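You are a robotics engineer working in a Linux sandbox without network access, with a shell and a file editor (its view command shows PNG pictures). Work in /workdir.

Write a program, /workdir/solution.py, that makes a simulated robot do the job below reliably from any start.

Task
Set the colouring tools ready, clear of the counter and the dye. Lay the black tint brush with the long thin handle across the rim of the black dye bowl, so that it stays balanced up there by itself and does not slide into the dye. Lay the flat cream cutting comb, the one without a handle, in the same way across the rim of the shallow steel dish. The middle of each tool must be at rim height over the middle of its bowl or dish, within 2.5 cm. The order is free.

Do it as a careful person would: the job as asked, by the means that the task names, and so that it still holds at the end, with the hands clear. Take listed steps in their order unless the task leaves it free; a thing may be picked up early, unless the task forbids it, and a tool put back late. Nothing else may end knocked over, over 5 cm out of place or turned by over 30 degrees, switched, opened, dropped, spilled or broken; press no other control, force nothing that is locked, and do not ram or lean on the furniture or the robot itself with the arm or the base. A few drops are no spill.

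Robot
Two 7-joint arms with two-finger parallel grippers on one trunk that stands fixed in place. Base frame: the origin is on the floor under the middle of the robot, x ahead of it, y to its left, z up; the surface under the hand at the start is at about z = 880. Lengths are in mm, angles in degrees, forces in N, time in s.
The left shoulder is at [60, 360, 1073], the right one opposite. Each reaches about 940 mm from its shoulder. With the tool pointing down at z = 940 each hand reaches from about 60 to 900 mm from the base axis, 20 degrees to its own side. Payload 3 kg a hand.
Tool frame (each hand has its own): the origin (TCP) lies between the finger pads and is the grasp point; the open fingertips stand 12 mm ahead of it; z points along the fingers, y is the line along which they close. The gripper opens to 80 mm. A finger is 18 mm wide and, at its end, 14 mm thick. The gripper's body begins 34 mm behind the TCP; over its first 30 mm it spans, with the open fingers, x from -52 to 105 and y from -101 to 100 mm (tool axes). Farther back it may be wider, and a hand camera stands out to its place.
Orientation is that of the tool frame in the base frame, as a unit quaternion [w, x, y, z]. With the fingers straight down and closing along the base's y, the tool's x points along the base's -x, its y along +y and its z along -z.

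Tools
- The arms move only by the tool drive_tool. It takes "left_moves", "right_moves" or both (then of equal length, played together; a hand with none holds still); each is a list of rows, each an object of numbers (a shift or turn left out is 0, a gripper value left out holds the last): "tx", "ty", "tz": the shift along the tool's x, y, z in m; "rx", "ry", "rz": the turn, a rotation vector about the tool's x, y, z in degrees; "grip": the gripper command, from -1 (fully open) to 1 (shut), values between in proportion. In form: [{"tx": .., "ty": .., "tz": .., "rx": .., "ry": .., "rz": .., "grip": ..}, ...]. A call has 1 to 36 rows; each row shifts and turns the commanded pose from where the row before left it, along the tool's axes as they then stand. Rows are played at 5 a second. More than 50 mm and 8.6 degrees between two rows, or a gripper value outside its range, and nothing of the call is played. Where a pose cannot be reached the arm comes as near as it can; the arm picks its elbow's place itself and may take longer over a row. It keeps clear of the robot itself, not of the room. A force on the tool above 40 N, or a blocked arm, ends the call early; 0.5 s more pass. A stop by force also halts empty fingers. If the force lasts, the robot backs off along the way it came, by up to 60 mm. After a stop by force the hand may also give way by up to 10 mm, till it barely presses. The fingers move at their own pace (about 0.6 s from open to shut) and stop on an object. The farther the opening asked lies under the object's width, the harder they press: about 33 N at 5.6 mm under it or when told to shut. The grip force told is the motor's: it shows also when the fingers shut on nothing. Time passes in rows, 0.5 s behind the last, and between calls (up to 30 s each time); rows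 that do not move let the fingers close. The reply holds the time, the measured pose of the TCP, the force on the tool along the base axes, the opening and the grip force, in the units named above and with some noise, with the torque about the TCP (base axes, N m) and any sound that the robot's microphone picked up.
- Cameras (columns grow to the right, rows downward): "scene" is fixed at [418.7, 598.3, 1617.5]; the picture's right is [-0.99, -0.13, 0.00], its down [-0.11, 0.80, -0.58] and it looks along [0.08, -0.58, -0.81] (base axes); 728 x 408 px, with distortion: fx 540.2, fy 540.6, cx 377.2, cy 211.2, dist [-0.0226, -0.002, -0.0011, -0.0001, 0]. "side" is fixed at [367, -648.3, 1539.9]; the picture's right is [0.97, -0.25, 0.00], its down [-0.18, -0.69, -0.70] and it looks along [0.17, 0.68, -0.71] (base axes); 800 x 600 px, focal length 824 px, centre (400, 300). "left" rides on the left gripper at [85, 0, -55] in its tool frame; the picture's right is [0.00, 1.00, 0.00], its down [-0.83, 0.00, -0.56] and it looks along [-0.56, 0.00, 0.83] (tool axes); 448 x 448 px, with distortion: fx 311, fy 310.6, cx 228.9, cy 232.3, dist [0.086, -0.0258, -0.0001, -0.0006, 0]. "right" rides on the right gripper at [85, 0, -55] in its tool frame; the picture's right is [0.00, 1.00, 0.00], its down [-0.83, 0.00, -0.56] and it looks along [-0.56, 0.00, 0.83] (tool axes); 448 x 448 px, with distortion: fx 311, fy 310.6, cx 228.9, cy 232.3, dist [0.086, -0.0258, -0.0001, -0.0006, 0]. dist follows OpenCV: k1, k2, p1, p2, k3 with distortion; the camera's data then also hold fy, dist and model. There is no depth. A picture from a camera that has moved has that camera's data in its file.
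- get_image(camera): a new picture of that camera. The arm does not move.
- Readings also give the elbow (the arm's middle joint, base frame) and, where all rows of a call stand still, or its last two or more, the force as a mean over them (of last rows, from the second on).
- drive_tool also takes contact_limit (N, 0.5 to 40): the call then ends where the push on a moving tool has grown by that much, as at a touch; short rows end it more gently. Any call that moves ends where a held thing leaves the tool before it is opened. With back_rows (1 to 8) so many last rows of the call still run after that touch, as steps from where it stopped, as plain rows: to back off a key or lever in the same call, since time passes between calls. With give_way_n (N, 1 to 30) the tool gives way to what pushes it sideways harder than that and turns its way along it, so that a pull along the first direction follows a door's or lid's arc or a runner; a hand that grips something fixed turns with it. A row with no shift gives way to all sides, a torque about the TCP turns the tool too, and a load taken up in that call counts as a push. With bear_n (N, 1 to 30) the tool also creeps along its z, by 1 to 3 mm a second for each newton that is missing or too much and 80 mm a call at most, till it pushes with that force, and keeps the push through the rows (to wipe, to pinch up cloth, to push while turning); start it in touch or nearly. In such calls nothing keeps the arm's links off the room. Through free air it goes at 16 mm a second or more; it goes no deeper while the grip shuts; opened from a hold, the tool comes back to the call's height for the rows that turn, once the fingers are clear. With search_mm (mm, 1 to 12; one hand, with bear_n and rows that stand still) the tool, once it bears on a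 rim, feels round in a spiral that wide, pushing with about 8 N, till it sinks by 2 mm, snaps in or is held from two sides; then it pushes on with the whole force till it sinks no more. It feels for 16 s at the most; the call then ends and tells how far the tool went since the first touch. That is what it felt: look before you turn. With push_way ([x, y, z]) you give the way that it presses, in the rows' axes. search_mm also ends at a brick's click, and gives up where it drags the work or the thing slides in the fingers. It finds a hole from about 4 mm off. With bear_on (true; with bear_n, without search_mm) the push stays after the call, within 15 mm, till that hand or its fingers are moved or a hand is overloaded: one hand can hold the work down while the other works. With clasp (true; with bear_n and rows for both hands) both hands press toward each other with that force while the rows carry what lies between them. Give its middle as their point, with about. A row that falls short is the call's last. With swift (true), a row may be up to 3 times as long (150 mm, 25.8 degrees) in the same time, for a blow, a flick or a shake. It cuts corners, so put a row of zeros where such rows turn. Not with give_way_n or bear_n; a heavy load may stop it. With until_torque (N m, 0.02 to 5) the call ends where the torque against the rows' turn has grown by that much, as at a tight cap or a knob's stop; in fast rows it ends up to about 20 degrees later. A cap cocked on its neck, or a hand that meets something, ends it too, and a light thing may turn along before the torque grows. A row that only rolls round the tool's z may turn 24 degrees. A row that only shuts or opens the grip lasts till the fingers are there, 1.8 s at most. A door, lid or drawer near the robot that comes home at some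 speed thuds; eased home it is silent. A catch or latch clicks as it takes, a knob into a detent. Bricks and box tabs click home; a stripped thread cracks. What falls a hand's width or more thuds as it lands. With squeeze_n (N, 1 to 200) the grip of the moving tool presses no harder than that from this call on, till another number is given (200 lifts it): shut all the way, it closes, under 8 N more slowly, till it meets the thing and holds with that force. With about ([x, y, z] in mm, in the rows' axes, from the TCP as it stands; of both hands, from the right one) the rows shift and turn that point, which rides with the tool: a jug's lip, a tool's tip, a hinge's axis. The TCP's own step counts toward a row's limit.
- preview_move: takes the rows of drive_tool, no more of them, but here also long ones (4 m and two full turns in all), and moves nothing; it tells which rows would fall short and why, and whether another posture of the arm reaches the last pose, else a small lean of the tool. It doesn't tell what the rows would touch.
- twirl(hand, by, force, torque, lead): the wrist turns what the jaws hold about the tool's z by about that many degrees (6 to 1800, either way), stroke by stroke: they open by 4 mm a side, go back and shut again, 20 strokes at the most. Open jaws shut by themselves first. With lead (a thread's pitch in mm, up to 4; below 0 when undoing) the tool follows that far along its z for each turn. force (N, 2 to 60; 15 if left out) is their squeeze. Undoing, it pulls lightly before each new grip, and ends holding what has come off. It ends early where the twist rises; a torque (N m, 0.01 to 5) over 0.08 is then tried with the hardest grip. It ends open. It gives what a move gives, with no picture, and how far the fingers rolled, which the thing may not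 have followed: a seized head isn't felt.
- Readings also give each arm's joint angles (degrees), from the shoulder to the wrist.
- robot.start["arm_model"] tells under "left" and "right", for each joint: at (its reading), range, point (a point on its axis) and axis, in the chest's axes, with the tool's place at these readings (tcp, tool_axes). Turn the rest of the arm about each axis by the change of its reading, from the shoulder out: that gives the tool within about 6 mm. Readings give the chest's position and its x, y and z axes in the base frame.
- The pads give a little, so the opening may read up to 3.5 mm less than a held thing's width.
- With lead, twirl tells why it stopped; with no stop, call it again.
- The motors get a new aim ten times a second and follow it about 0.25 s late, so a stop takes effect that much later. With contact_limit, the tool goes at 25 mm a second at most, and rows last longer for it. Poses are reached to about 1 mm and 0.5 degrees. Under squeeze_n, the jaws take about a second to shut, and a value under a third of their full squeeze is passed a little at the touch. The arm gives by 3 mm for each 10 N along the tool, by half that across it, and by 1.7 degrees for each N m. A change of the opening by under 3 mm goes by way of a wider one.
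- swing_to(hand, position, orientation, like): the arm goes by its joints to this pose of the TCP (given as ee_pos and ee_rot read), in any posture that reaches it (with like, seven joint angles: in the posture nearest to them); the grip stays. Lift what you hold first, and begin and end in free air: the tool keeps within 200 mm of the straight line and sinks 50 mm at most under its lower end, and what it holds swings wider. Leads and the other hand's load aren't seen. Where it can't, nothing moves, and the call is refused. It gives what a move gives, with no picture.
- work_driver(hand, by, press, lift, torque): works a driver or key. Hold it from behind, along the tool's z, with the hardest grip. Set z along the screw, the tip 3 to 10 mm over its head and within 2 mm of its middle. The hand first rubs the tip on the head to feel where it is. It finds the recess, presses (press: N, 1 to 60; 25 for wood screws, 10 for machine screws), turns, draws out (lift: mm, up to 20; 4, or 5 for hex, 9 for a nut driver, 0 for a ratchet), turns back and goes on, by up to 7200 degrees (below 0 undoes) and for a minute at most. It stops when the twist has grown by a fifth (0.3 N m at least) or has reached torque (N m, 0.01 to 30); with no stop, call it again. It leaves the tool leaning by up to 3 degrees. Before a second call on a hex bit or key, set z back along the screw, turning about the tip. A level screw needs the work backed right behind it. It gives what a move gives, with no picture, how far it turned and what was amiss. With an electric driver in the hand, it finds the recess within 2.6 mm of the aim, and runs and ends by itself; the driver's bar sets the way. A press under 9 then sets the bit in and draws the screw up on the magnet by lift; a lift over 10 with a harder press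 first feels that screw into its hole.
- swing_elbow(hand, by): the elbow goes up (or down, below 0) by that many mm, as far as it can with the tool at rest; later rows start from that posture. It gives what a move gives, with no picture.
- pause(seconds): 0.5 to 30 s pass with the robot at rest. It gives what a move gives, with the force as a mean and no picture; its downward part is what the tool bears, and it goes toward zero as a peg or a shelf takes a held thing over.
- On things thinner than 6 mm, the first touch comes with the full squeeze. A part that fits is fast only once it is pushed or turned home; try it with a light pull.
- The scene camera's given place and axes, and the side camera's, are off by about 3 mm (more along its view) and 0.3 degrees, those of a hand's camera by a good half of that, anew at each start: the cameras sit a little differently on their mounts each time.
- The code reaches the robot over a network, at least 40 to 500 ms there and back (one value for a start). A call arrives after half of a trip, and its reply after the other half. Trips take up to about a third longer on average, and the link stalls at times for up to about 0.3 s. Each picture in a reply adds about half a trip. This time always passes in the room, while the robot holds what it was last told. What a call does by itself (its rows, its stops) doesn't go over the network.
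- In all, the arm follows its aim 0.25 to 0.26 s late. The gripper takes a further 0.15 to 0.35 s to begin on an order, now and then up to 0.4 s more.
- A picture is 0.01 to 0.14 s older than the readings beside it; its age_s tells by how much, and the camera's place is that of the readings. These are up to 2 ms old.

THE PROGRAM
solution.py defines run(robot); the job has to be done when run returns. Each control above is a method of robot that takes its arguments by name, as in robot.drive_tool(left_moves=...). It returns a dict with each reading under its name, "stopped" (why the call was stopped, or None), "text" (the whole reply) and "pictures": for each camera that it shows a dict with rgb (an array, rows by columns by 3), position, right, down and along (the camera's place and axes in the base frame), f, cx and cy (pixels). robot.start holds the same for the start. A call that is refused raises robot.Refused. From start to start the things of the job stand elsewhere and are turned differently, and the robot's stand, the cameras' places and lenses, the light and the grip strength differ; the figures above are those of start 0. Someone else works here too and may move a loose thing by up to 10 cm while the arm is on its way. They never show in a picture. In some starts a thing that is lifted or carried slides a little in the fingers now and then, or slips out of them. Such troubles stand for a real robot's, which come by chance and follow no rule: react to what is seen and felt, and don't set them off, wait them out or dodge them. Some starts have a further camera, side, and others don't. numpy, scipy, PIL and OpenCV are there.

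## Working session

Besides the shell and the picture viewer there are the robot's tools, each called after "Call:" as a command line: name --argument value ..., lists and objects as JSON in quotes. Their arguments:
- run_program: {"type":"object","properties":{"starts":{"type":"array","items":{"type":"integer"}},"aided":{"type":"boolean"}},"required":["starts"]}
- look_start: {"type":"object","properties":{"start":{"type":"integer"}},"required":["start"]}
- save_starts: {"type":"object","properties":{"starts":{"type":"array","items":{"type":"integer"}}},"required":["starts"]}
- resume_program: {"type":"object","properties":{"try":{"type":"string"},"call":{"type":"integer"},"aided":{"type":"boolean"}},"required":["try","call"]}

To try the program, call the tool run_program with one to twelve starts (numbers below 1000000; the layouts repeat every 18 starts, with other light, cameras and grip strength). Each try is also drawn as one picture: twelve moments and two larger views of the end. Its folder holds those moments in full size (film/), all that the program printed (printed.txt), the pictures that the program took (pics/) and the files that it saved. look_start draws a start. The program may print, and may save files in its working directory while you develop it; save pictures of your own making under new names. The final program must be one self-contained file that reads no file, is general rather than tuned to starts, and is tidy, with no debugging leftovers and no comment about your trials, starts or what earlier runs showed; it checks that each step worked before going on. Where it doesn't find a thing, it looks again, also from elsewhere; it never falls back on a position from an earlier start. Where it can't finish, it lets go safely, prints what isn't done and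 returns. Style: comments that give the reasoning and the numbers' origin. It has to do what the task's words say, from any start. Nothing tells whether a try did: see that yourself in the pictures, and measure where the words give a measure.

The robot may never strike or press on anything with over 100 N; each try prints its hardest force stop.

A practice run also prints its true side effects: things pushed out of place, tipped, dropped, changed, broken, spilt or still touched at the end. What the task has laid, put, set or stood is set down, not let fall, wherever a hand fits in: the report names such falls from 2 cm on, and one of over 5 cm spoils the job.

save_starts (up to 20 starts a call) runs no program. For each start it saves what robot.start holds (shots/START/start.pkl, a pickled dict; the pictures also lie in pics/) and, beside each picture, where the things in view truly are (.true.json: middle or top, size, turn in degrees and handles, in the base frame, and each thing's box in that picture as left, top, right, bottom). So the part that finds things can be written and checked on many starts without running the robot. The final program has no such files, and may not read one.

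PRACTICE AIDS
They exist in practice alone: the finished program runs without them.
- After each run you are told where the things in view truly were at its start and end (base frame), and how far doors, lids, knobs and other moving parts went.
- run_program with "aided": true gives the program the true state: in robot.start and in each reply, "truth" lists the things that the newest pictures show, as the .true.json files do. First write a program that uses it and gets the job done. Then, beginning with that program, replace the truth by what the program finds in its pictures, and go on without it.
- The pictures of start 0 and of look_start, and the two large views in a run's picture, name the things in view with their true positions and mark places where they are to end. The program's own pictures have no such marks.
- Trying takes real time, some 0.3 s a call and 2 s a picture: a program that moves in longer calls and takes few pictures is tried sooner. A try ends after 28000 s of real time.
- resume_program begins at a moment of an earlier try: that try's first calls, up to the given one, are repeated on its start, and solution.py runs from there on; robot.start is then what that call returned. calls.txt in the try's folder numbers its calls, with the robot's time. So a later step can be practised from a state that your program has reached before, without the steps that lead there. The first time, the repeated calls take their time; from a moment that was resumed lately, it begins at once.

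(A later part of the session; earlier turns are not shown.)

View /tmp/v116.png

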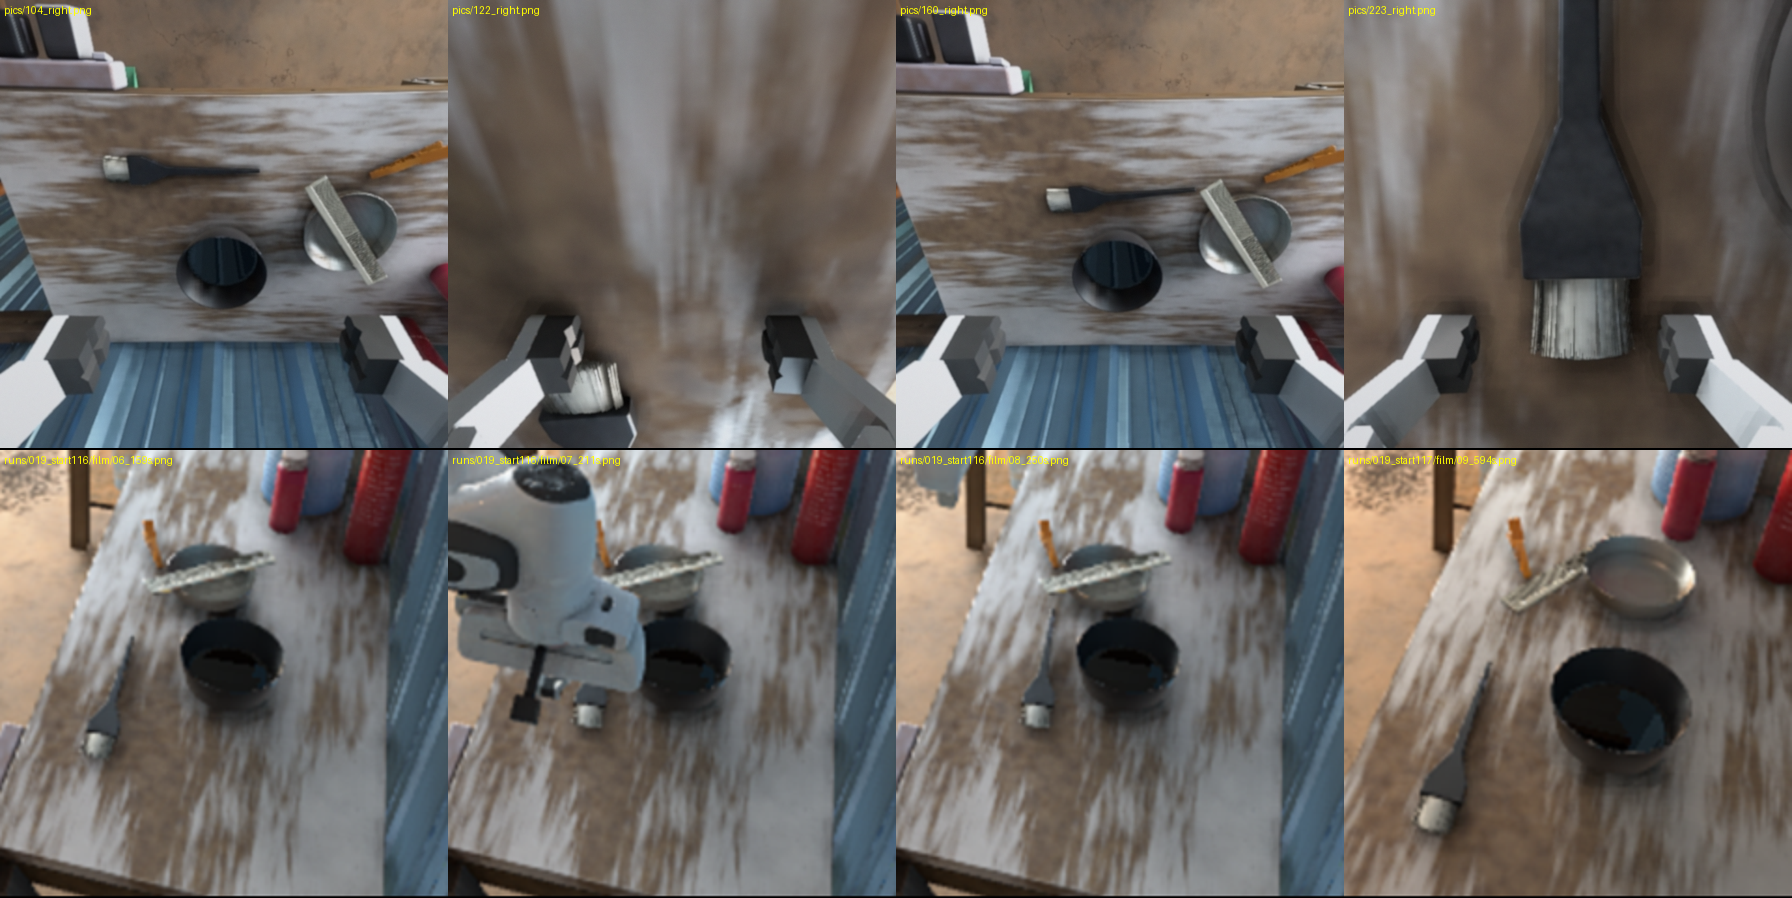

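Call:
run_program --starts '[124,125,126,127,128,129,130,131,132,133,134,135]' --aided false

```text
start 124: the program ran to its end; ended at 404 s after 229 calls; force stops 0; side effects: none; picture: runs/020_start124/film.png
truly, at the start (base frame, mm): tint brush middle [650.0, -280.0, 884.0], turned -90.0 degrees; tint bowl middle [780.0, -230.0, 908.0], turned -90.0 degrees; cutting comb middle [677.0, 188.0, 882.0], turned -78.0 degrees; coin dish middle [811.0, -3.0, 895.0], turned 179.0 degrees; pomade lid middle [829.0, 185.0, 1071.0], turned -90.0 degrees; pomade tin middle [829.0, 185.0, 1057.0], turned -90.0 degrees; tin lid middle [835.0, 194.0, 1037.0], turned -122.0 degrees; alum stick middle [858.0, 238.0, 1056.0], turned -90.0 degrees; lid middle [815.0, 104.0, 1004.0], turned -124.0 degrees; lid middle [828.0, 336.0, 1010.0], turned -119.0 degrees; milk powder tin middle [835.0, 194.0, 959.0], turned -122.0 degrees; lotion bottle middle [815.0, 104.0, 944.0], turned -124.0 degrees; power strip switch middle [529.0, -367.0, 849.0], turned to 14.0 degrees (shut -14.0, open 14.0); hair spray can button middle [932.0, 68.0, 1149.0], slid to -0.0 (shut 0.0, open 3.0); clipper oil bottle middle [828.0, 336.0, 949.0], turned -119.0 degrees; handled comb middle [917.0, 243.0, 987.0], turned -30.0 degrees
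truly, at the end (base frame, mm): tint brush middle [780.0, -231.0, 940.0], turned -90.0 degrees; tint bowl middle [780.0, -230.0, 908.0], turned -90.0 degrees; cutting comb middle [810.0, 0.0, 913.0], turned 175.0 degrees; coin dish middle [811.0, -3.0, 895.0], turned 179.0 degrees; black hair clipper middle [650.0, 432.0, 900.0], turned -170.0 degrees; power strip switch middle [529.0, -367.0, 849.0], turned to 14.0 degrees (shut -14.0, open 14.0); power adapter middle [509.0, -464.0, 848.0], turned -90.0 degrees; phone charger middle [506.0, -407.0, 838.0], turned -90.0 degrees; lamp plug middle [513.0, -518.0, 850.0], turned -90.0 degrees; pomade lid middle [829.0, 185.0, 1071.0], turned -90.0 degrees; alum stick middle [858.0, 238.0, 1056.0], turned -90.0 degrees; pomade tin middle [829.0, 185.0, 1057.0], turned -90.0 degrees; tin lid middle [835.0, 194.0, 1037.0], turned -122.0 degrees; clipper oil bottle middle [828.0, 336.0, 949.0], turned -119.0 degrees; neck trimmer middle [633.0, 685.0, 897.0], turned -99.0 degrees
truly, parts that move: power strip switch turns from -14 (shut) to 14 (open) degrees: 14 at the start, 14 to 14 on the way, 14 at the end; hair spray can button slides from 0 (shut) to 3 (open) mm: -0 at the start, -0 to -0 on the way, -0 at the end; black hair clipper taper lever turns from 0 (shut) to 50 (open) degrees: -0 at the start, -0 to -0 on the way, -0 at the end; orange hair clip jaw turns from 0 (shut) to 30 (open) degrees: -0 at the start, -0 to -0 on the way, -0 at the end; black hair clipper switch slides from 0 (shut) to 9 (open) mm: -0 at the start, -0 to -0 on the way, -0 at the end; shallow plywood drawer slides from 0 (shut) to 260 (open) mm: 0 at the start, 0 to 0 on the way, 0 at the end
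The cutting comb is not laid yet: it has been moved.

start 125: the program ran to its end; ended at 708 s after 448 calls; force stops 0; side effects: none; picture: runs/020_start125/film.png
truly, at the start (base frame, mm): tint brush middle [650.0, -230.0, 884.0], turned -90.0 degrees; tint bowl middle [780.0, -180.0, 908.0], turned -90.0 degrees; cutting comb middle [652.0, 271.0, 882.0], turned -78.0 degrees; coin dish middle [848.0, -14.0, 895.0], turned 7.0 degrees; power strip switch middle [529.0, -317.0, 849.0], turned to 14.0 degrees (shut -14.0, open 14.0); pomade lid middle [829.0, 235.0, 1071.0], turned -90.0 degrees; pomade tin middle [829.0, 235.0, 1057.0], turned -90.0 degrees; phone charger middle [506.0, -357.0, 838.0], turned -90.0 degrees; power adapter middle [509.0, -414.0, 848.0], turned -90.0 degrees; tin lid middle [835.0, 244.0, 1037.0], turned -122.0 degrees; lid middle [815.0, 154.0, 1004.0], turned -124.0 degrees; orange hair clip jaw middle [639.0, 52.0, 892.0], turned to -0.0 degrees (shut 0.0, open 30.0); lamp plug middle [513.0, -468.0, 850.0], turned -90.0 degrees; hair clip middle [640.0, 50.0, 881.0], turned -65.0 degrees; alum stick middle [858.0, 288.0, 1056.0], turned -90.0 degrees; lotion bottle middle [815.0, 154.0, 944.0], turned -124.0 degrees
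truly, at the end (base frame, mm): tint brush middle [778.0, -184.0, 940.0], turned -87.0 degrees; tint bowl middle [780.0, -180.0, 908.0], turned -90.0 degrees; cutting comb middle [850.0, -12.0, 913.0], turned 20.0 degrees; coin dish middle [848.0, -14.0, 895.0], turned 7.0 degrees; black hair clipper switch middle [640.0, 534.0, 920.0], slid to -0.0 (shut 0.0, open 9.0); black hair clipper middle [650.0, 482.0, 900.0], turned -170.0 degrees; power adapter middle [509.0, -414.0, 848.0], turned -90.0 degrees; black hair clipper taper lever middle [681.0, 464.0, 907.0], turned to -0.0 degrees (shut 0.0, open 50.0); lamp plug middle [513.0, -468.0, 850.0], turned -90.0 degrees; power strip switch middle [529.0, -317.0, 849.0], turned to 14.0 degrees (shut -14.0, open 14.0); phone charger middle [506.0, -357.0, 838.0], turned -90.0 degrees; lid middle [828.0, 386.0, 1010.0], turned -119.0 degrees; pomade lid middle [829.0, 235.0, 1071.0], turned -90.0 degrees; pomade tin middle [829.0, 235.0, 1057.0], turned -90.0 degrees; alum stick middle [858.0, 288.0, 1056.0], turned -90.0 degrees; tin lid middle [835.0, 244.0, 1037.0], turned -122.0 degrees
truly, parts that move: power strip switch turns from -14 (shut) to 14 (open) degrees: 14 at the start, 14 to 14 on the way, 14 at the end; orange hair clip jaw turns from 0 (shut) to 30 (open) degrees: -0 at the start, -0 to -0 on the way, -0 at the end; black hair clipper switch slides from 0 (shut) to 9 (open) mm: -0 at the start, -0 to -0 on the way, -0 at the end; black hair clipper taper lever turns from 0 (shut) to 50 (open) degrees: -0 at the start, -0 to -0 on the way, -0 at the end; hair spray can button slides from 0 (shut) to 3 (open) mm: -0 at the start, -0 to -0 on the way, -0 at the end; shallow plywood drawer slides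 from 0 (shut) to 260 (open) mm: 0 at the start, 0 to 0 on the way, 0 at the end
The cutting comb is not laid yet: the left arm was stopped: stopped in row 9 (left hand): the held thing left the tool; the commanded pose is now the measured one.
The cutting comb is not laid yet: the left arm was stopped: stopped in row 17 (left hand): the held thing left the tool; the commanded pose is now the measured one.
The tint brush is not laid yet: the right arm was stopped: stopped in row 10 (right hand): the held thing left the tool; the commanded pose is now the measured one.

start 126: the program ran to its end; ended at 355 s after 196 calls; force stops 0; side effects: none; picture: runs/020_start126/film.png
truly, at the start (base frame, mm): tint brush middle [550.0, -230.0, 884.0], turned -90.0 degrees; tint bowl middle [680.0, -180.0, 908.0], turned -90.0 degrees; cutting comb middle [530.0, 256.0, 882.0], turned -78.0 degrees; coin dish middle [694.0, 4.0, 895.0], turned -93.0 degrees; pomade lid middle [729.0, 235.0, 1071.0], turned -90.0 degrees; lid middle [715.0, 154.0, 1004.0], turned -124.0 degrees; pomade tin middle [729.0, 235.0, 1057.0], turned -90.0 degrees; tin lid middle [735.0, 244.0, 1037.0], turned -122.0 degrees; orange hair clip jaw middle [539.0, 52.0, 892.0], turned to -0.0 degrees (shut 0.0, open 30.0); hair clip middle [540.0, 50.0, 881.0], turned -65.0 degrees; lotion bottle middle [715.0, 154.0, 944.0], turned -124.0 degrees; alum stick middle [758.0, 288.0, 1056.0], turned -90.0 degrees; milk powder tin middle [735.0, 244.0, 959.0], turned -122.0 degrees; lid middle [728.0, 386.0, 1010.0], turned -119.0 degrees; hair spray can button middle [832.0, 117.0, 1149.0], slid to -0.0 (shut 0.0, open 3.0); hair spray can middle [832.0, 117.0, 1010.0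], turned -123.0 degrees
truly, at the end (base frame, mm): tint brush middle [680.0, -182.0, 940.0], turned -90.0 degrees; tint bowl middle [680.0, -180.0, 908.0], turned -90.0 degrees; cutting comb middle [695.0, 3.0, 913.0], turned -45.0 degrees; coin dish middle [694.0, 4.0, 895.0], turned -93.0 degrees; lid middle [728.0, 386.0, 1010.0], turned -119.0 degrees; black hair clipper switch middle [540.0, 534.0, 920.0], slid to -0.0 (shut 0.0, open 9.0); black hair clipper taper lever middle [581.0, 464.0, 907.0], turned to -0.0 degrees (shut 0.0, open 50.0); pomade lid middle [729.0, 235.0, 1071.0], turned -90.0 degrees; black hair clipper middle [550.0, 482.0, 900.0], turned -170.0 degrees; alum stick middle [758.0, 288.0, 1056.0], turned -90.0 degrees; pomade tin middle [729.0, 235.0, 1057.0], turned -90.0 degrees; tin lid middle [735.0, 244.0, 1037.0], turned -122.0 degrees; power adapter middle [408.0, -414.0, 848.0], turned -90.0 degrees; clipper oil bottle middle [728.0, 386.0, 949.0], turned -119.0 degrees; lamp plug middle [413.0, -468.0, 850.0], turned -90.0 degrees; power strip switch middle [429.0, -317.0, 849.0], turned to 14.0 degrees (shut -14.0, open 14.0)
truly, parts that move: orange hair clip jaw turns from 0 (shut) to 30 (open) degrees: -0 at the start, -0 to -0 on the way, -0 at the end; hair spray can button slides from 0 (shut) to 3 (open) mm: -0 at the start, -0 to -0 on the way, -0 at the end; power strip switch turns from -14 (shut) to 14 (open) degrees: 14 at the start, 14 to 14 on the way, 14 at the end; black hair clipper switch slides from 0 (shut) to 9 (open) mm: -0 at the start, -0 to -0 on the way, -0 at the end; black hair clipper taper lever turns from 0 (shut) to 50 (open) degrees: -0 at the start, -0 to -0 on the way, -0 at the end
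The cutting comb is not laid yet: it has been moved.

start 127: the program ran to its end; ended at 381 s after 224 calls; force stops 0; side effects: none; picture: runs/020_start127/film.png
truly, at the start (base frame, mm): tint brush middle [600.0, -230.0, 884.0], turned -90.0 degrees; tint bowl middle [730.0, -180.0, 908.0], turned -90.0 degrees; cutting comb middle [599.0, 193.0, 882.0], turned -78.0 degrees; coin dish middle [803.0, -17.0, 895.0], turned -93.0 degrees; pomade lid middle [779.0, 235.0, 1071.0], turned -90.0 degrees; pomade tin middle [779.0, 235.0, 1057.0], turned -90.0 degrees; tin lid middle [785.0, 244.0, 1037.0], turned -122.0 degrees; alum stick middle [808.0, 288.0, 1056.0], turned -90.0 degrees; lid middle [765.0, 154.0, 1004.0], turned -124.0 degrees; lid middle [778.0, 386.0, 1010.0], turned -119.0 degrees; milk powder tin middle [785.0, 244.0, 959.0], turned -122.0 degrees; hair spray can button middle [882.0, 117.0, 1149.0], slid to -0.0 (shut 0.0, open 3.0); lotion bottle middle [765.0, 154.0, 944.0], turned -124.0 degrees; handled comb middle [867.0, 293.0, 987.0], turned -30.0 degrees; handled comb middle [890.0, 314.0, 1003.0], turned -33.0 degrees; clipper oil bottle middle [778.0, 386.0, 949.0], turned -119.0 degrees
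truly, at the end (base frame, mm): tint brush middle [729.0, -182.0, 940.0], turned -90.0 degrees; tint bowl middle [730.0, -180.0, 908.0], turned -90.0 degrees; cutting comb middle [802.0, -18.0, 913.0], turned 15.0 degrees; coin dish middle [803.0, -17.0, 895.0], turned -93.0 degrees; black hair clipper middle [600.0, 482.0, 900.0], turned -170.0 degrees; black hair clipper taper lever middle [631.0, 464.0, 907.0], turned to -0.0 degrees (shut 0.0, open 50.0); lid middle [778.0, 386.0, 1010.0], turned -119.0 degrees; power adapter middle [458.0, -414.0, 848.0], turned -90.0 degrees; lamp plug middle [463.0, -468.0, 850.0], turned -90.0 degrees; pomade lid middle [779.0, 235.0, 1071.0], turned -90.0 degrees; power strip switch middle [479.0, -317.0, 849.0], turned to 14.0 degrees (shut -14.0, open 14.0); phone charger middle [456.0, -357.0, 838.0], turned -90.0 degrees; pomade tin middle [779.0, 235.0, 1057.0], turned -90.0 degrees; alum stick middle [808.0, 288.0, 1056.0], turned -90.0 degrees; tin lid middle [785.0, 244.0, 1037.0], turned -122.0 degrees; clipper oil bottle middle [778.0, 386.0, 949.0], turned -119.0 degrees
truly, parts that move: hair spray can button slides from 0 (shut) to 3 (open) mm: -0 at the start, -0 to -0 on the way, -0 at the end; power strip switch turns from -14 (shut) to 14 (open) degrees: 14 at the start, 14 to 14 on the way, 14 at the end; black hair clipper taper lever turns from 0 (shut) to 50 (open) degrees: -0 at the start, -0 to -0 on the way, -0 at the end; orange hair clip jaw turns from 0 (shut) to 30 (open) degrees: -0 at the start, -0 to -0 on the way, -0 at the end; black hair clipper switch slides from 0 (shut) to 9 (open) mm: -0 at the start, -0 to -0 on the way, -0 at the end; shallow plywood drawer slides from 0 (shut) to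 260 (open) mm: 0 at the start, 0 to 0 on the way, 0 at the end
The cutting comb is not laid yet: a finger came down on something.

start 128: the program ran to its end; ended at 251 s after 141 calls; force stops 0; side effects: none; picture: runs/020_start128/film.png
truly, at the start (base frame, mm): tint brush middle [550.0, -230.0, 884.0], turned -90.0 degrees; tint bowl middle [680.0, -180.0, 908.0], turned -90.0 degrees; cutting comb middle [566.0, 235.0, 882.0], turned -78.0 degrees; coin dish middle [766.0, -12.0, 895.0], turned 1.0 degrees; pomade lid middle [729.0, 235.0, 1071.0], turned -90.0 degrees; pomade tin middle [729.0, 235.0, 1057.0], turned -90.0 degrees; lid middle [715.0, 154.0, 1004.0], turned -124.0 degrees; tin lid middle [735.0, 244.0, 1037.0], turned -122.0 degrees; alum stick middle [758.0, 288.0, 1056.0], turned -90.0 degrees; lotion bottle middle [715.0, 154.0, 944.0], turned -124.0 degrees; milk powder tin middle [735.0, 244.0, 959.0], turned -122.0 degrees; hair spray can button middle [832.0, 117.0, 1149.0], slid to -0.0 (shut 0.0, open 3.0); orange hair clip jaw middle [539.0, 52.0, 892.0], turned to -0.0 degrees (shut 0.0, open 30.0); hair clip middle [540.0, 50.0, 881.0], turned -65.0 degrees; hair spray can middle [832.0, 117.0, 1010.0], turned -123.0 degrees; lid middle [728.0, 386.0, 1010.0], turned -119.0 degrees
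truly, at the end (base frame, mm): tint brush middle [682.0, -178.0, 940.0], turned -91.0 degrees; tint bowl middle [680.0, -180.0, 908.0], turned -90.0 degrees; cutting comb middle [765.0, -14.0, 913.0], turned 20.0 degrees; coin dish middle [766.0, -12.0, 895.0], turned 1.0 degrees; lid middle [728.0, 386.0, 1010.0], turned -119.0 degrees; pomade lid middle [729.0, 235.0, 1071.0], turned -90.0 degrees; black hair clipper middle [550.0, 482.0, 900.0], turned -170.0 degrees; alum stick middle [758.0, 288.0, 1056.0], turned -90.0 degrees; pomade tin middle [729.0, 235.0, 1057.0], turned -90.0 degrees; tin lid middle [735.0, 244.0, 1037.0], turned -122.0 degrees; clipper oil bottle middle [728.0, 386.0, 949.0], turned -119.0 degrees; power adapter middle [408.0, -414.0, 848.0], turned -90.0 degrees; lamp plug middle [413.0, -468.0, 850.0], turned -90.0 degrees; power strip switch middle [429.0, -317.0, 849.0], turned to 14.0 degrees (shut -14.0, open 14.0); phone charger middle [406.0, -357.0, 838.0], turned -90.0 degrees; lid middle [715.0, 154.0, 1004.0], turned -124.0 degrees
truly, parts that move: hair spray can button slides from 0 (shut) to 3 (open) mm: -0 at the start, -0 to -0 on the way, -0 at the end; orange hair clip jaw turns from 0 (shut) to 30 (open) degrees: -0 at the start, -0 to -0 on the way, -0 at the end; power strip switch turns from -14 (shut) to 14 (open) degrees: 14 at the start, 14 to 14 on the way, 14 at the end; black hair clipper taper lever turns from 0 (shut) to 50 (open) degrees: -0 at the start, -0 to -0 on the way, -0 at the end; black hair clipper switch slides from 0 (shut) to 9 (open) mm: -0 at the start, -0 to -0 on the way, -0 at the end; shallow plywood drawer slides from 0 (shut) to 260 (open) mm: 0 at the start, 0 to 0 on the way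, 0 at the end

start 129: the program ran to its end; ended at 451 s after 234 calls; force stops 0; side effects: none; picture: runs/020_start129/film.png
truly, at the start (base frame, mm): tint brush middle [550.0, -180.0, 884.0], turned -90.0 degrees; tint bowl middle [680.0, -130.0, 908.0], turned -90.0 degrees; cutting comb middle [588.0, 283.0, 882.0], turned -78.0 degrees; coin dish middle [761.0, 36.0, 895.0], turned -11.0 degrees; pomade lid middle [729.0, 285.0, 1071.0], turned -90.0 degrees; pomade tin middle [729.0, 285.0, 1057.0], turned -90.0 degrees; lid middle [715.0, 204.0, 1004.0], turned -124.0 degrees; tin lid middle [735.0, 294.0, 1037.0], turned -122.0 degrees; hair spray can button middle [832.0, 167.0, 1149.0], slid to -0.0 (shut 0.0, open 3.0); alum stick middle [758.0, 338.0, 1056.0], turned -90.0 degrees; lotion bottle middle [715.0, 204.0, 944.0], turned -124.0 degrees; hair spray can middle [832.0, 167.0, 1010.0], turned -123.0 degrees; milk powder tin middle [735.0, 294.0, 959.0], turned -122.0 degrees; power strip switch middle [429.0, -267.0, 849.0], turned to 14.0 degrees (shut -14.0, open 14.0); orange hair clip jaw middle [539.0, 102.0, 892.0], turned to -0.0 degrees (shut 0.0, open 30.0); handled comb middle [817.0, 343.0, 987.0], turned -30.0 degrees
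truly, at the end (base frame, mm): tint brush middle [679.0, -131.0, 940.0], turned -90.0 degrees; tint bowl middle [680.0, -130.0, 908.0], turned -90.0 degrees; cutting comb middle [762.0, 32.0, 913.0], turned -156.0 degrees; coin dish middle [761.0, 36.0, 895.0], turned -11.0 degrees; pomade lid middle [729.0, 285.0, 1071.0], turned -90.0 degrees; pomade tin middle [729.0, 285.0, 1057.0], turned -90.0 degrees; lid middle [728.0, 436.0, 1010.0], turned -119.0 degrees; alum stick middle [758.0, 338.0, 1056.0], turned -90.0 degrees; tin lid middle [735.0, 294.0, 1037.0], turned -122.0 degrees; black hair clipper taper lever middle [581.0, 514.0, 907.0], turned to -0.0 degrees (shut 0.0, open 50.0); black hair clipper middle [550.0, 532.0, 900.0], turned -170.0 degrees; black hair clipper switch middle [541.0, 584.0, 920.0], slid to -0.0 (shut 0.0, open 9.0); lid middle [715.0, 204.0, 1004.0], turned -124.0 degrees; lamp plug middle [413.0, -418.0, 850.0], turned -90.0 degrees; power adapter middle [408.0, -364.0, 848.0], turned -90.0 degrees; clipper oil bottle middle [728.0, 436.0, 949.0], turned -119.0 degrees
truly, parts that move: hair spray can button slides from 0 (shut) to 3 (open) mm: -0 at the start, -0 to -0 on the way, -0 at the end; power strip switch turns from -14 (shut) to 14 (open) degrees: 14 at the start, 14 to 14 on the way, 14 at the end; orange hair clip jaw turns from 0 (shut) to 30 (open) degrees: -0 at the start, -0 to -0 on the way, -0 at the end; black hair clipper taper lever turns from 0 (shut) to 50 (open) degrees: -0 at the start, -0 to -0 on the way, -0 at the end; black hair clipper switch slides from 0 (shut) to 9 (open) mm: -0 at the start, -0 to -0 on the way, -0 at the end; shallow plywood drawer slides from 0 (shut) to 260 (open) mm: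 0 at the start, 0 to 0 on the way, 0 at the end
The cutting comb is not laid yet: it has been moved.
The cutting comb is not laid yet: it has been moved.

start 130: the program ran to its end; ended at 338 s after 185 calls; force stops 0; side effects: none; picture: runs/020_start130/film.png
truly, at the start (base frame, mm): tint brush middle [600.0, -230.0, 884.0], turned -90.0 degrees; tint bowl middle [730.0, -180.0, 908.0], turned -90.0 degrees; cutting comb middle [560.0, 241.0, 882.0], turned -78.0 degrees; coin dish middle [793.0, -20.0, 895.0], turned 83.0 degrees; power strip switch middle [479.0, -317.0, 849.0], turned to 14.0 degrees (shut -14.0, open 14.0); phone charger middle [456.0, -357.0, 838.0], turned -90.0 degrees; power adapter middle [458.0, -414.0, 848.0], turned -90.0 degrees; pomade lid middle [779.0, 235.0, 1071.0], turned -90.0 degrees; lamp plug middle [463.0, -468.0, 850.0], turned -90.0 degrees; pomade tin middle [779.0, 235.0, 1057.0], turned -90.0 degrees; orange hair clip jaw middle [589.0, 52.0, 892.0], turned to -0.0 degrees (shut 0.0, open 30.0); lid middle [765.0, 154.0, 1004.0], turned -124.0 degrees; tin lid middle [785.0, 244.0, 1037.0], turned -122.0 degrees; hair clip middle [590.0, 50.0, 881.0], turned -65.0 degrees; alum stick middle [808.0, 288.0, 1056.0], turned -90.0 degrees; lotion bottle middle [765.0, 154.0, 944.0], turned -124.0 degrees
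truly, at the end (base frame, mm): tint brush middle [729.0, -180.0, 940.0], turned -90.0 degrees; tint bowl middle [730.0, -180.0, 908.0], turned -90.0 degrees; cutting comb middle [792.0, -18.0, 913.0], turned -165.0 degrees; coin dish middle [793.0, -20.0, 895.0], turned 83.0 degrees; black hair clipper switch middle [590.0, 534.0, 920.0], slid to -0.0 (shut 0.0, open 9.0); black hair clipper middle [600.0, 482.0, 900.0], turned -170.0 degrees; black hair clipper taper lever middle [631.0, 464.0, 907.0], turned to -0.0 degrees (shut 0.0, open 50.0); lid middle [778.0, 386.0, 1010.0], turned -119.0 degrees; power adapter middle [458.0, -414.0, 848.0], turned -90.0 degrees; pomade lid middle [779.0, 235.0, 1071.0], turned -90.0 degrees; lamp plug middle [463.0, -468.0, 850.0], turned -90.0 degrees; power strip switch middle [479.0, -317.0, 849.0], turned to 14.0 degrees (shut -14.0, open 14.0); phone charger middle [456.0, -357.0, 838.0], turned -90.0 degrees; pomade tin middle [779.0, 235.0, 1057.0], turned -90.0 degrees; alum stick middle [808.0, 288.0, 1056.0], turned -90.0 degrees; tin lid middle [785.0, 244.0, 1037.0], turned -122.0 degrees
truly, parts that move: power strip switch turns from -14 (shut) to 14 (open) degrees: 14 at the start, 14 to 14 on the way, 14 at the end; orange hair clip jaw turns from 0 (shut) to 30 (open) degrees: -0 at the start, -0 to -0 on the way, -0 at the end; black hair clipper switch slides from 0 (shut) to 9 (open) mm: -0 at the start, -0 to -0 on the way, -0 at the end; black hair clipper taper lever turns from 0 (shut) to 50 (open) degrees: -0 at the start, -0 to -0 on the way, -0 at the end; hair spray can button slides from 0 (shut) to 3 (open) mm: -0 at the start, -0 to -0 on the way, -0 at the end; shallow plywood drawer slides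 from 0 (shut) to 260 (open) mm: 0 at the start, 0 to 0 on the way, 0 at the end
The cutting comb is not laid yet: a finger came down on something.

start 131: the program ran to its end; ended at 241 s after 141 calls; force stops 0; side effects: none; picture: runs/020_start131/film.png
truly, at the start (base frame, mm): tint brush middle [650.0, -230.0, 884.0], turned -90.0 degrees; tint bowl middle [780.0, -180.0, 908.0], turned -90.0 degrees; cutting comb middle [587.0, 265.0, 882.0], turned -78.0 degrees; coin dish middle [831.0, -6.0, 895.0], turned 80.0 degrees; pomade lid middle [829.0, 235.0, 1071.0], turned -90.0 degrees; pomade tin middle [829.0, 235.0, 1057.0], turned -90.0 degrees; tin lid middle [835.0, 244.0, 1037.0], turned -122.0 degrees; lid middle [815.0, 154.0, 1004.0], turned -124.0 degrees; power strip switch middle [529.0, -317.0, 849.0], turned to 14.0 degrees (shut -14.0, open 14.0); alum stick middle [858.0, 288.0, 1056.0], turned -90.0 degrees; phone charger middle [506.0, -357.0, 838.0], turned -90.0 degrees; lid middle [828.0, 386.0, 1010.0], turned -119.0 degrees; milk powder tin middle [835.0, 244.0, 959.0], turned -122.0 degrees; lotion bottle middle [815.0, 154.0, 944.0], turned -124.0 degrees; orange hair clip jaw middle [639.0, 52.0, 892.0], turned to -0.0 degrees (shut 0.0, open 30.0); hair clip middle [640.0, 50.0, 881.0], turned -65.0 degrees
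truly, at the end (base frame, mm): tint brush middle [779.0, -181.0, 940.0], turned -90.0 degrees; tint bowl middle [780.0, -180.0, 908.0], turned -90.0 degrees; cutting comb middle [829.0, -6.0, 913.0], turned -160.0 degrees; coin dish middle [831.0, -6.0, 895.0], turned 80.0 degrees; black hair clipper switch middle [640.0, 534.0, 920.0], slid to -0.0 (shut 0.0, open 9.0); black hair clipper middle [650.0, 482.0, 900.0], turned -170.0 degrees; power adapter middle [508.0, -414.0, 848.0], turned -90.0 degrees; lamp plug middle [513.0, -468.0, 850.0], turned -90.0 degrees; black hair clipper taper lever middle [681.0, 464.0, 907.0], turned to -0.0 degrees (shut 0.0, open 50.0); power strip switch middle [529.0, -317.0, 849.0], turned to 14.0 degrees (shut -14.0, open 14.0); phone charger middle [506.0, -357.0, 838.0], turned -90.0 degrees; lid middle [828.0, 386.0, 1010.0], turned -119.0 degrees; pomade lid middle [829.0, 235.0, 1071.0], turned -90.0 degrees; pomade tin middle [829.0, 235.0, 1057.0], turned -90.0 degrees; alum stick middle [858.0, 288.0, 1056.0], turned -90.0 degrees; tin lid middle [835.0, 244.0, 1037.0], turned -122.0 degrees
truly, parts that move: power strip switch turns from -14 (shut) to 14 (open) degrees: 14 at the start, 14 to 14 on the way, 14 at the end; orange hair clip jaw turns from 0 (shut) to 30 (open) degrees: -0 at the start, -0 to -0 on the way, -0 at the end; black hair clipper switch slides from 0 (shut) to 9 (open) mm: -0 at the start, -0 to -0 on the way, -0 at the end; black hair clipper taper lever turns from 0 (shut) to 50 (open) degrees: -0 at the start, -0 to -0 on the way, -0 at the end; hair spray can button slides from 0 (shut) to 3 (open) mm: -0 at the start, -0 to -0 on the way, -0 at the end; shallow plywood drawer slides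 from 0 (shut) to 260 (open) mm: 0 at the start, 0 to 0 on the way, 0 at the end

start 132: the program ran to its end; ended at 310 s after 183 calls; force stops 0; side effects: none; picture: runs/020_start132/film.png
truly, at the start (base frame, mm): tint brush middle [600.0, -180.0, 884.0], turned -90.0 degrees; tint bowl middle [730.0, -130.0, 908.0], turned -90.0 degrees; cutting comb middle [555.0, 274.0, 882.0], turned -78.0 degrees; coin dish middle [732.0, 71.0, 895.0], turned 39.0 degrees; pomade lid middle [779.0, 285.0, 1071.0], turned -90.0 degrees; pomade tin middle [779.0, 285.0, 1057.0], turned -90.0 degrees; tin lid middle [785.0, 294.0, 1037.0], turned -122.0 degrees; lid middle [765.0, 204.0, 1004.0], turned -124.0 degrees; alum stick middle [808.0, 338.0, 1056.0], turned -90.0 degrees; power strip switch middle [479.0, -267.0, 849.0], turned to 14.0 degrees (shut -14.0, open 14.0); phone charger middle [456.0, -307.0, 838.0], turned -90.0 degrees; lotion bottle middle [765.0, 204.0, 944.0], turned -124.0 degrees; power adapter middle [459.0, -364.0, 848.0], turned -90.0 degrees; orange hair clip jaw middle [589.0, 102.0, 892.0], turned to -0.0 degrees (shut 0.0, open 30.0); milk powder tin middle [785.0, 294.0, 959.0], turned -122.0 degrees; lid middle [778.0, 436.0, 1010.0], turned -119.0 degrees
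truly, at the end (base frame, mm): tint brush middle [729.0, -128.0, 940.0], turned -86.0 degrees; tint bowl middle [730.0, -130.0, 908.0], turned -90.0 degrees; cutting comb middle [732.0, 69.0, 913.0], turned -71.0 degrees; coin dish middle [732.0, 71.0, 895.0], turned 39.0 degrees; pomade lid middle [779.0, 285.0, 1071.0], turned -90.0 degrees; black hair clipper taper lever middle [631.0, 514.0, 907.0], turned to -0.0 degrees (shut 0.0, open 50.0); black hair clipper middle [600.0, 532.0, 900.0], turned -170.0 degrees; black hair clipper switch middle [590.0, 584.0, 920.0], slid to -0.0 (shut 0.0, open 9.0); pomade tin middle [779.0, 285.0, 1057.0], turned -90.0 degrees; lid middle [778.0, 436.0, 1010.0], turned -119.0 degrees; lamp plug middle [463.0, -418.0, 850.0], turned -90.0 degrees; power adapter middle [459.0, -364.0, 848.0], turned -90.0 degrees; tin lid middle [785.0, 294.0, 1037.0], turned -122.0 degrees; alum stick middle [808.0, 338.0, 1056.0], turned -90.0 degrees; phone charger middle [456.0, -307.0, 838.0], turned -90.0 degrees; power strip switch middle [479.0, -267.0, 849.0], turned to 14.0 degrees (shut -14.0, open 14.0)
truly, parts that move: power strip switch turns from -14 (shut) to 14 (open) degrees: 14 at the start, 14 to 14 on the way, 14 at the end; orange hair clip jaw turns from 0 (shut) to 30 (open) degrees: -0 at the start, -0 to -0 on the way, -0 at the end; hair spray can button slides from 0 (shut) to 3 (open) mm: -0 at the start, -0 to -0 on the way, -0 at the end; black hair clipper taper lever turns from 0 (shut) to 50 (open) degrees: -0 at the start, -0 to -0 on the way, -0 at the end; black hair clipper switch slides from 0 (shut) to 9 (open) mm: -0 at the start, -0 to -0 on the way, -0 at the end; shallow plywood drawer slides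 from 0 (shut) to 260 (open) mm: 0 at the start, 0 to 0 on the way, 0 at the end
The cutting comb is not laid yet: it has been moved.

start 133: the program ran to its end; ended at 376 s after 205 calls; force stops 0; side effects: none; picture: runs/020_start133/film.png
truly, at the start (base frame, mm): tint brush middle [600.0, -180.0, 884.0], turned -90.0 degrees; tint bowl middle [730.0, -130.0, 908.0], turned -90.0 degrees; cutting comb middle [634.0, 260.0, 882.0], turned -78.0 degrees; coin dish middle [816.0, 47.0, 895.0], turned 92.0 degrees; pomade lid middle [779.0, 285.0, 1071.0], turned -90.0 degrees; pomade tin middle [779.0, 285.0, 1057.0], turned -90.0 degrees; tin lid middle [785.0, 294.0, 1037.0], turned -122.0 degrees; lid middle [765.0, 204.0, 1004.0], turned -124.0 degrees; alum stick middle [808.0, 338.0, 1056.0], turned -90.0 degrees; lotion bottle middle [765.0, 204.0, 944.0], turned -124.0 degrees; milk powder tin middle [785.0, 294.0, 959.0], turned -122.0 degrees; hair spray can button middle [882.0, 167.0, 1149.0], slid to -0.0 (shut 0.0, open 3.0); power strip switch middle [479.0, -267.0, 849.0], turned to 14.0 degrees (shut -14.0, open 14.0); lid middle [778.0, 436.0, 1010.0], turned -119.0 degrees; hair spray can middle [882.0, 167.0, 1010.0], turned -123.0 degrees; phone charger middle [456.0, -307.0, 838.0], turned -90.0 degrees
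truly, at the end (base frame, mm): tint brush middle [726.0, -129.0, 940.0], turned -89.0 degrees; tint bowl middle [730.0, -130.0, 908.0], turned -90.0 degrees; cutting comb middle [816.0, 47.0, 913.0], turned 26.0 degrees; coin dish middle [816.0, 47.0, 895.0], turned 92.0 degrees; pomade lid middle [779.0, 285.0, 1071.0], turned -90.0 degrees; black hair clipper taper lever middle [631.0, 514.0, 907.0], turned to -0.0 degrees (shut 0.0, open 50.0); black hair clipper middle [600.0, 532.0, 900.0], turned -170.0 degrees; lamp plug middle [463.0, -418.0, 850.0], turned -90.0 degrees; pomade tin middle [779.0, 285.0, 1057.0], turned -90.0 degrees; black hair clipper switch middle [591.0, 584.0, 920.0], slid to -0.0 (shut 0.0, open 9.0); lid middle [778.0, 436.0, 1010.0], turned -119.0 degrees; power adapter middle [458.0, -364.0, 848.0], turned -90.0 degrees; tin lid middle [785.0, 294.0, 1037.0], turned -122.0 degrees; alum stick middle [808.0, 338.0, 1056.0], turned -90.0 degrees; phone charger middle [456.0, -307.0, 838.0], turned -90.0 degrees; power strip switch middle [479.0, -267.0, 849.0], turned to 14.0 degrees (shut -14.0, open 14.0)
truly, parts that move: hair spray can button slides from 0 (shut) to 3 (open) mm: -0 at the start, -0 to -0 on the way, -0 at the end; power strip switch turns from -14 (shut) to 14 (open) degrees: 14 at the start, 14 to 14 on the way, 14 at the end; black hair clipper taper lever turns from 0 (shut) to 50 (open) degrees: -0 at the start, -0 to -0 on the way, -0 at the end; black hair clipper switch slides from 0 (shut) to 9 (open) mm: -0 at the start, -0 to -0 on the way, -0 at the end; orange hair clip jaw turns from 0 (shut) to 30 (open) degrees: -0 at the start, -0 to -0 on the way, -0 at the end; shallow plywood drawer slides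 from 0 (shut) to 260 (open) mm: 0 at the start, 0 to 0 on the way, 0 at the end

start 134: the program ran to its end; ended at 235 s after 137 calls; force stops 0; side effects: none; picture: runs/020_start134/film.png
truly, at the start (base frame, mm): tint brush middle [600.0, -230.0, 884.0], turned -90.0 degrees; tint bowl middle [730.0, -180.0, 908.0], turned -90.0 degrees; cutting comb middle [603.0, 258.0, 882.0], turned -78.0 degrees; coin dish middle [681.0, -9.0, 895.0], turned -90.0 degrees; pomade lid middle [779.0, 235.0, 1071.0], turned -90.0 degrees; pomade tin middle [779.0, 235.0, 1057.0], turned -90.0 degrees; tin lid middle [785.0, 244.0, 1037.0], turned -122.0 degrees; alum stick middle [808.0, 288.0, 1056.0], turned -90.0 degrees; lid middle [765.0, 154.0, 1004.0], turned -124.0 degrees; lid middle [778.0, 386.0, 1010.0], turned -119.0 degrees; milk powder tin middle [785.0, 244.0, 959.0], turned -122.0 degrees; lotion bottle middle [765.0, 154.0, 944.0], turned -124.0 degrees; clipper oil bottle middle [778.0, 386.0, 949.0], turned -119.0 degrees; handled comb middle [867.0, 293.0, 987.0], turned -30.0 degrees; handled comb middle [890.0, 314.0, 1003.0], turned -33.0 degrees; black hair clipper taper lever middle [631.0, 464.0, 907.0], turned to -0.0 degrees (shut 0.0, open 50.0)
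truly, at the end (base frame, mm): tint brush middle [728.0, -180.0, 940.0], turned -110.0 degrees; tint bowl middle [730.0, -180.0, 908.0], turned -90.0 degrees; cutting comb middle [678.0, -9.0, 913.0], turned -150.0 degrees; coin dish middle [681.0, -9.0, 895.0], turned -90.0 degrees; black hair clipper switch middle [590.0, 534.0, 920.0], slid to -0.0 (shut 0.0, open 9.0); black hair clipper middle [600.0, 482.0, 900.0], turned -170.0 degrees; black hair clipper taper lever middle [631.0, 464.0, 907.0], turned to -0.0 degrees (shut 0.0, open 50.0); lid middle [778.0, 386.0, 1010.0], turned -119.0 degrees; power adapter middle [458.0, -414.0, 848.0], turned -90.0 degrees; lamp plug middle [463.0, -468.0, 850.0], turned -90.0 degrees; pomade lid middle [779.0, 235.0, 1071.0], turned -90.0 degrees; power strip switch middle [479.0, -317.0, 849.0], turned to 14.0 degrees (shut -14.0, open 14.0); phone charger middle [456.0, -357.0, 838.0], turned -90.0 degrees; pomade tin middle [779.0, 235.0, 1057.0], turned -90.0 degrees; alum stick middle [808.0, 288.0, 1056.0], turned -90.0 degrees; tin lid middle [785.0, 244.0, 1037.0], turned -122.0 degrees
truly, parts that move: black hair clipper taper lever turns from 0 (shut) to 50 (open) degrees: -0 at the start, -0 to -0 on the way, -0 at the end; power strip switch turns from -14 (shut) to 14 (open) degrees: 14 at the start, 14 to 14 on the way, 14 at the end; black hair clipper switch slides from 0 (shut) to 9 (open) mm: -0 at the start, -0 to -0 on the way, -0 at the end; orange hair clip jaw turns from 0 (shut) to 30 (open) degrees: -0 at the start, -0 to -0 on the way, -0 at the end; shallow plywood drawer slides from 0 (shut) to 260 (open) mm: 0 at the start, 0 to 0 on the way, 0 at the end

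start 135: the program ran to its end; ended at 233 s after 141 calls; force stops 0; side effects: none; picture: runs/020_start135/film.png
truly, at the start (base frame, mm): tint brush middle [600.0, -180.0, 884.0], turned -90.0 degrees; tint bowl middle [730.0, -130.0, 908.0], turned -90.0 degrees; cutting comb middle [604.0, 329.0, 882.0], turned -78.0 degrees; coin dish middle [726.0, 83.0, 895.0], turned 98.0 degrees; pomade lid middle [779.0, 285.0, 1071.0], turned -90.0 degrees; pomade tin middle [779.0, 285.0, 1057.0], turned -90.0 degrees; tin lid middle [785.0, 294.0, 1037.0], turned -122.0 degrees; lid middle [765.0, 204.0, 1004.0], turned -124.0 degrees; alum stick middle [808.0, 338.0, 1056.0], turned -90.0 degrees; hair spray can button middle [882.0, 167.0, 1149.0], slid to -0.0 (shut 0.0, open 3.0); lotion bottle middle [765.0, 204.0, 944.0], turned -124.0 degrees; milk powder tin middle [785.0, 294.0, 959.0], turned -122.0 degrees; power strip switch middle [479.0, -267.0, 849.0], turned to 14.0 degrees (shut -14.0, open 14.0); lid middle [778.0, 436.0, 1010.0], turned -119.0 degrees; hair spray can middle [882.0, 167.0, 1010.0], turned -123.0 degrees; handled comb middle [867.0, 343.0, 987.0], turned -30.0 degrees
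truly, at the end (base frame, mm): tint brush middle [728.0, -128.0, 940.0], turned -85.0 degrees; tint bowl middle [730.0, -130.0, 908.0], turned -89.0 degrees; cutting comb middle [726.0, 83.0, 913.0], turned -75.0 degrees; coin dish middle [726.0, 83.0, 895.0], turned 98.0 degrees; pomade lid middle [779.0, 285.0, 1071.0], turned -90.0 degrees; black hair clipper taper lever middle [631.0, 514.0, 907.0], turned to -0.0 degrees (shut 0.0, open 50.0); pomade tin middle [779.0, 285.0, 1057.0], turned -90.0 degrees; black hair clipper middle [600.0, 532.0, 900.0], turned -170.0 degrees; lid middle [778.0, 436.0, 1010.0], turned -119.0 degrees; lamp plug middle [463.0, -418.0, 850.0], turned -90.0 degrees; black hair clipper switch middle [591.0, 584.0, 920.0], slid to -0.0 (shut 0.0, open 9.0); power adapter middle [458.0, -364.0, 848.0], turned -90.0 degrees; tin lid middle [785.0, 294.0, 1037.0], turned -122.0 degrees; alum stick middle [808.0, 338.0, 1056.0], turned -90.0 degrees; phone charger middle [456.0, -307.0, 838.0], turned -90.0 degrees; power strip switch middle [479.0, -267.0, 849.0], turned to 14.0 degrees (shut -14.0, open 14.0)
truly, parts that move: hair spray can button slides from 0 (shut) to 3 (open) mm: -0 at the start, -0 to -0 on the way, -0 at the end; power strip switch turns from -14 (shut) to 14 (open) degrees: 14 at the start, 14 to 14 on the way, 14 at the end; orange hair clip jaw turns from 0 (shut) to 30 (open) degrees: -0 at the start, -0 to -0 on the way, -0 at the end; black hair clipper taper lever turns from 0 (shut) to 50 (open) degrees: -0 at the start, -0 to -0 on the way, -0 at the end; black hair clipper switch slides from 0 (shut) to 9 (open) mm: -0 at the start, -0 to -0 on the way, -0 at the end; shallow plywood drawer slides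 from 0 (shut) to 260 (open) mm: 0 at the start, 0 to 0 on the way, 0 at the end
```

```bash
cd /workdir && md5sum solution.py runs/020_start135/solution.py runs/019_start112/solution.py
for d in runs/019_start* runs/020_start*; do echo "$d calls=$(wc -l < $d/calls.txt) slips=$(grep -c 'left the tool' $d/printed.txt) moved=$(grep -c 'been moved' $d/printed.txt) finger=$(grep -c 'finger came down' $d/printed.txt) other=$(grep -vcE 'left the tool|been moved|finger came down|^$' $d/printed.txt)"; done
grep -nE "open\(|pickle|truth|imwrite|\.save\(" solution.py
```

```text
93675b1cc34ae118b562bc5f003a4e59  solution.py
93675b1cc34ae118b562bc5f003a4e59  runs/020_start135/solution.py
93675b1cc34ae118b562bc5f003a4e59  runs/019_start112/solution.py
runs/019_start112 calls=188 slips=0 moved=1 finger=0 other=0
runs/019_start113 calls=138 slips=0 moved=0 finger=0 other=0
runs/019_start114 calls=407 slips=2 moved=0 finger=1 other=0
runs/019_start115 calls=247 slips=1 moved=0 finger=0 other=0
runs/019_start116 calls=236 slips=0 moved=0 finger=0 other=2
runs/019_start117 calls=491 slips=3 moved=0 finger=1 other=0
runs/019_start118 calls=145 slips=0 moved=0 finger=0 other=0
runs/019_start119 calls=141 slips=0 moved=0 finger=0 other=0
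runs/019_start120 calls=137 slips=0 moved=0 finger=0 other=0
runs/019_start121 calls=146 slips=0 moved=0 finger=0 other=0
runs/019_start122 calls=184 slips=0 moved=1 finger=0 other=0
runs/019_start123 calls=138 slips=0 moved=0 finger=0 other=0
runs/020_start124 calls=229 slips=0 moved=1 finger=0 other=0
runs/020_start125 calls=448 slips=3 moved=0 finger=0 other=0
runs/020_start126 calls=196 slips=0 moved=1 finger=0 other=0
runs/020_start127 calls=224 slips=0 moved=0 finger=1 other=0
runs/020_start128 calls=141 slips=0 moved=0 finger=0 other=0
runs/020_start129 calls=234 slips=0 moved=2 finger=0 other=0
runs/020_start130 calls=185 slips=0 moved=0 finger=1 other=0
runs/020_start131 calls=141 slips=0 moved=0 finger=0 other=0
runs/020_start132 calls=183 slips=0 moved=1 finger=0 other=0
runs/020_start133 calls=205 slips=0 moved=0 finger=0 other=0
runs/020_start134 calls=137 slips=0 moved=0 finger=0 other=0
runs/020_start135 calls=141 slips=0 moved=0 finger=0 other=0
```

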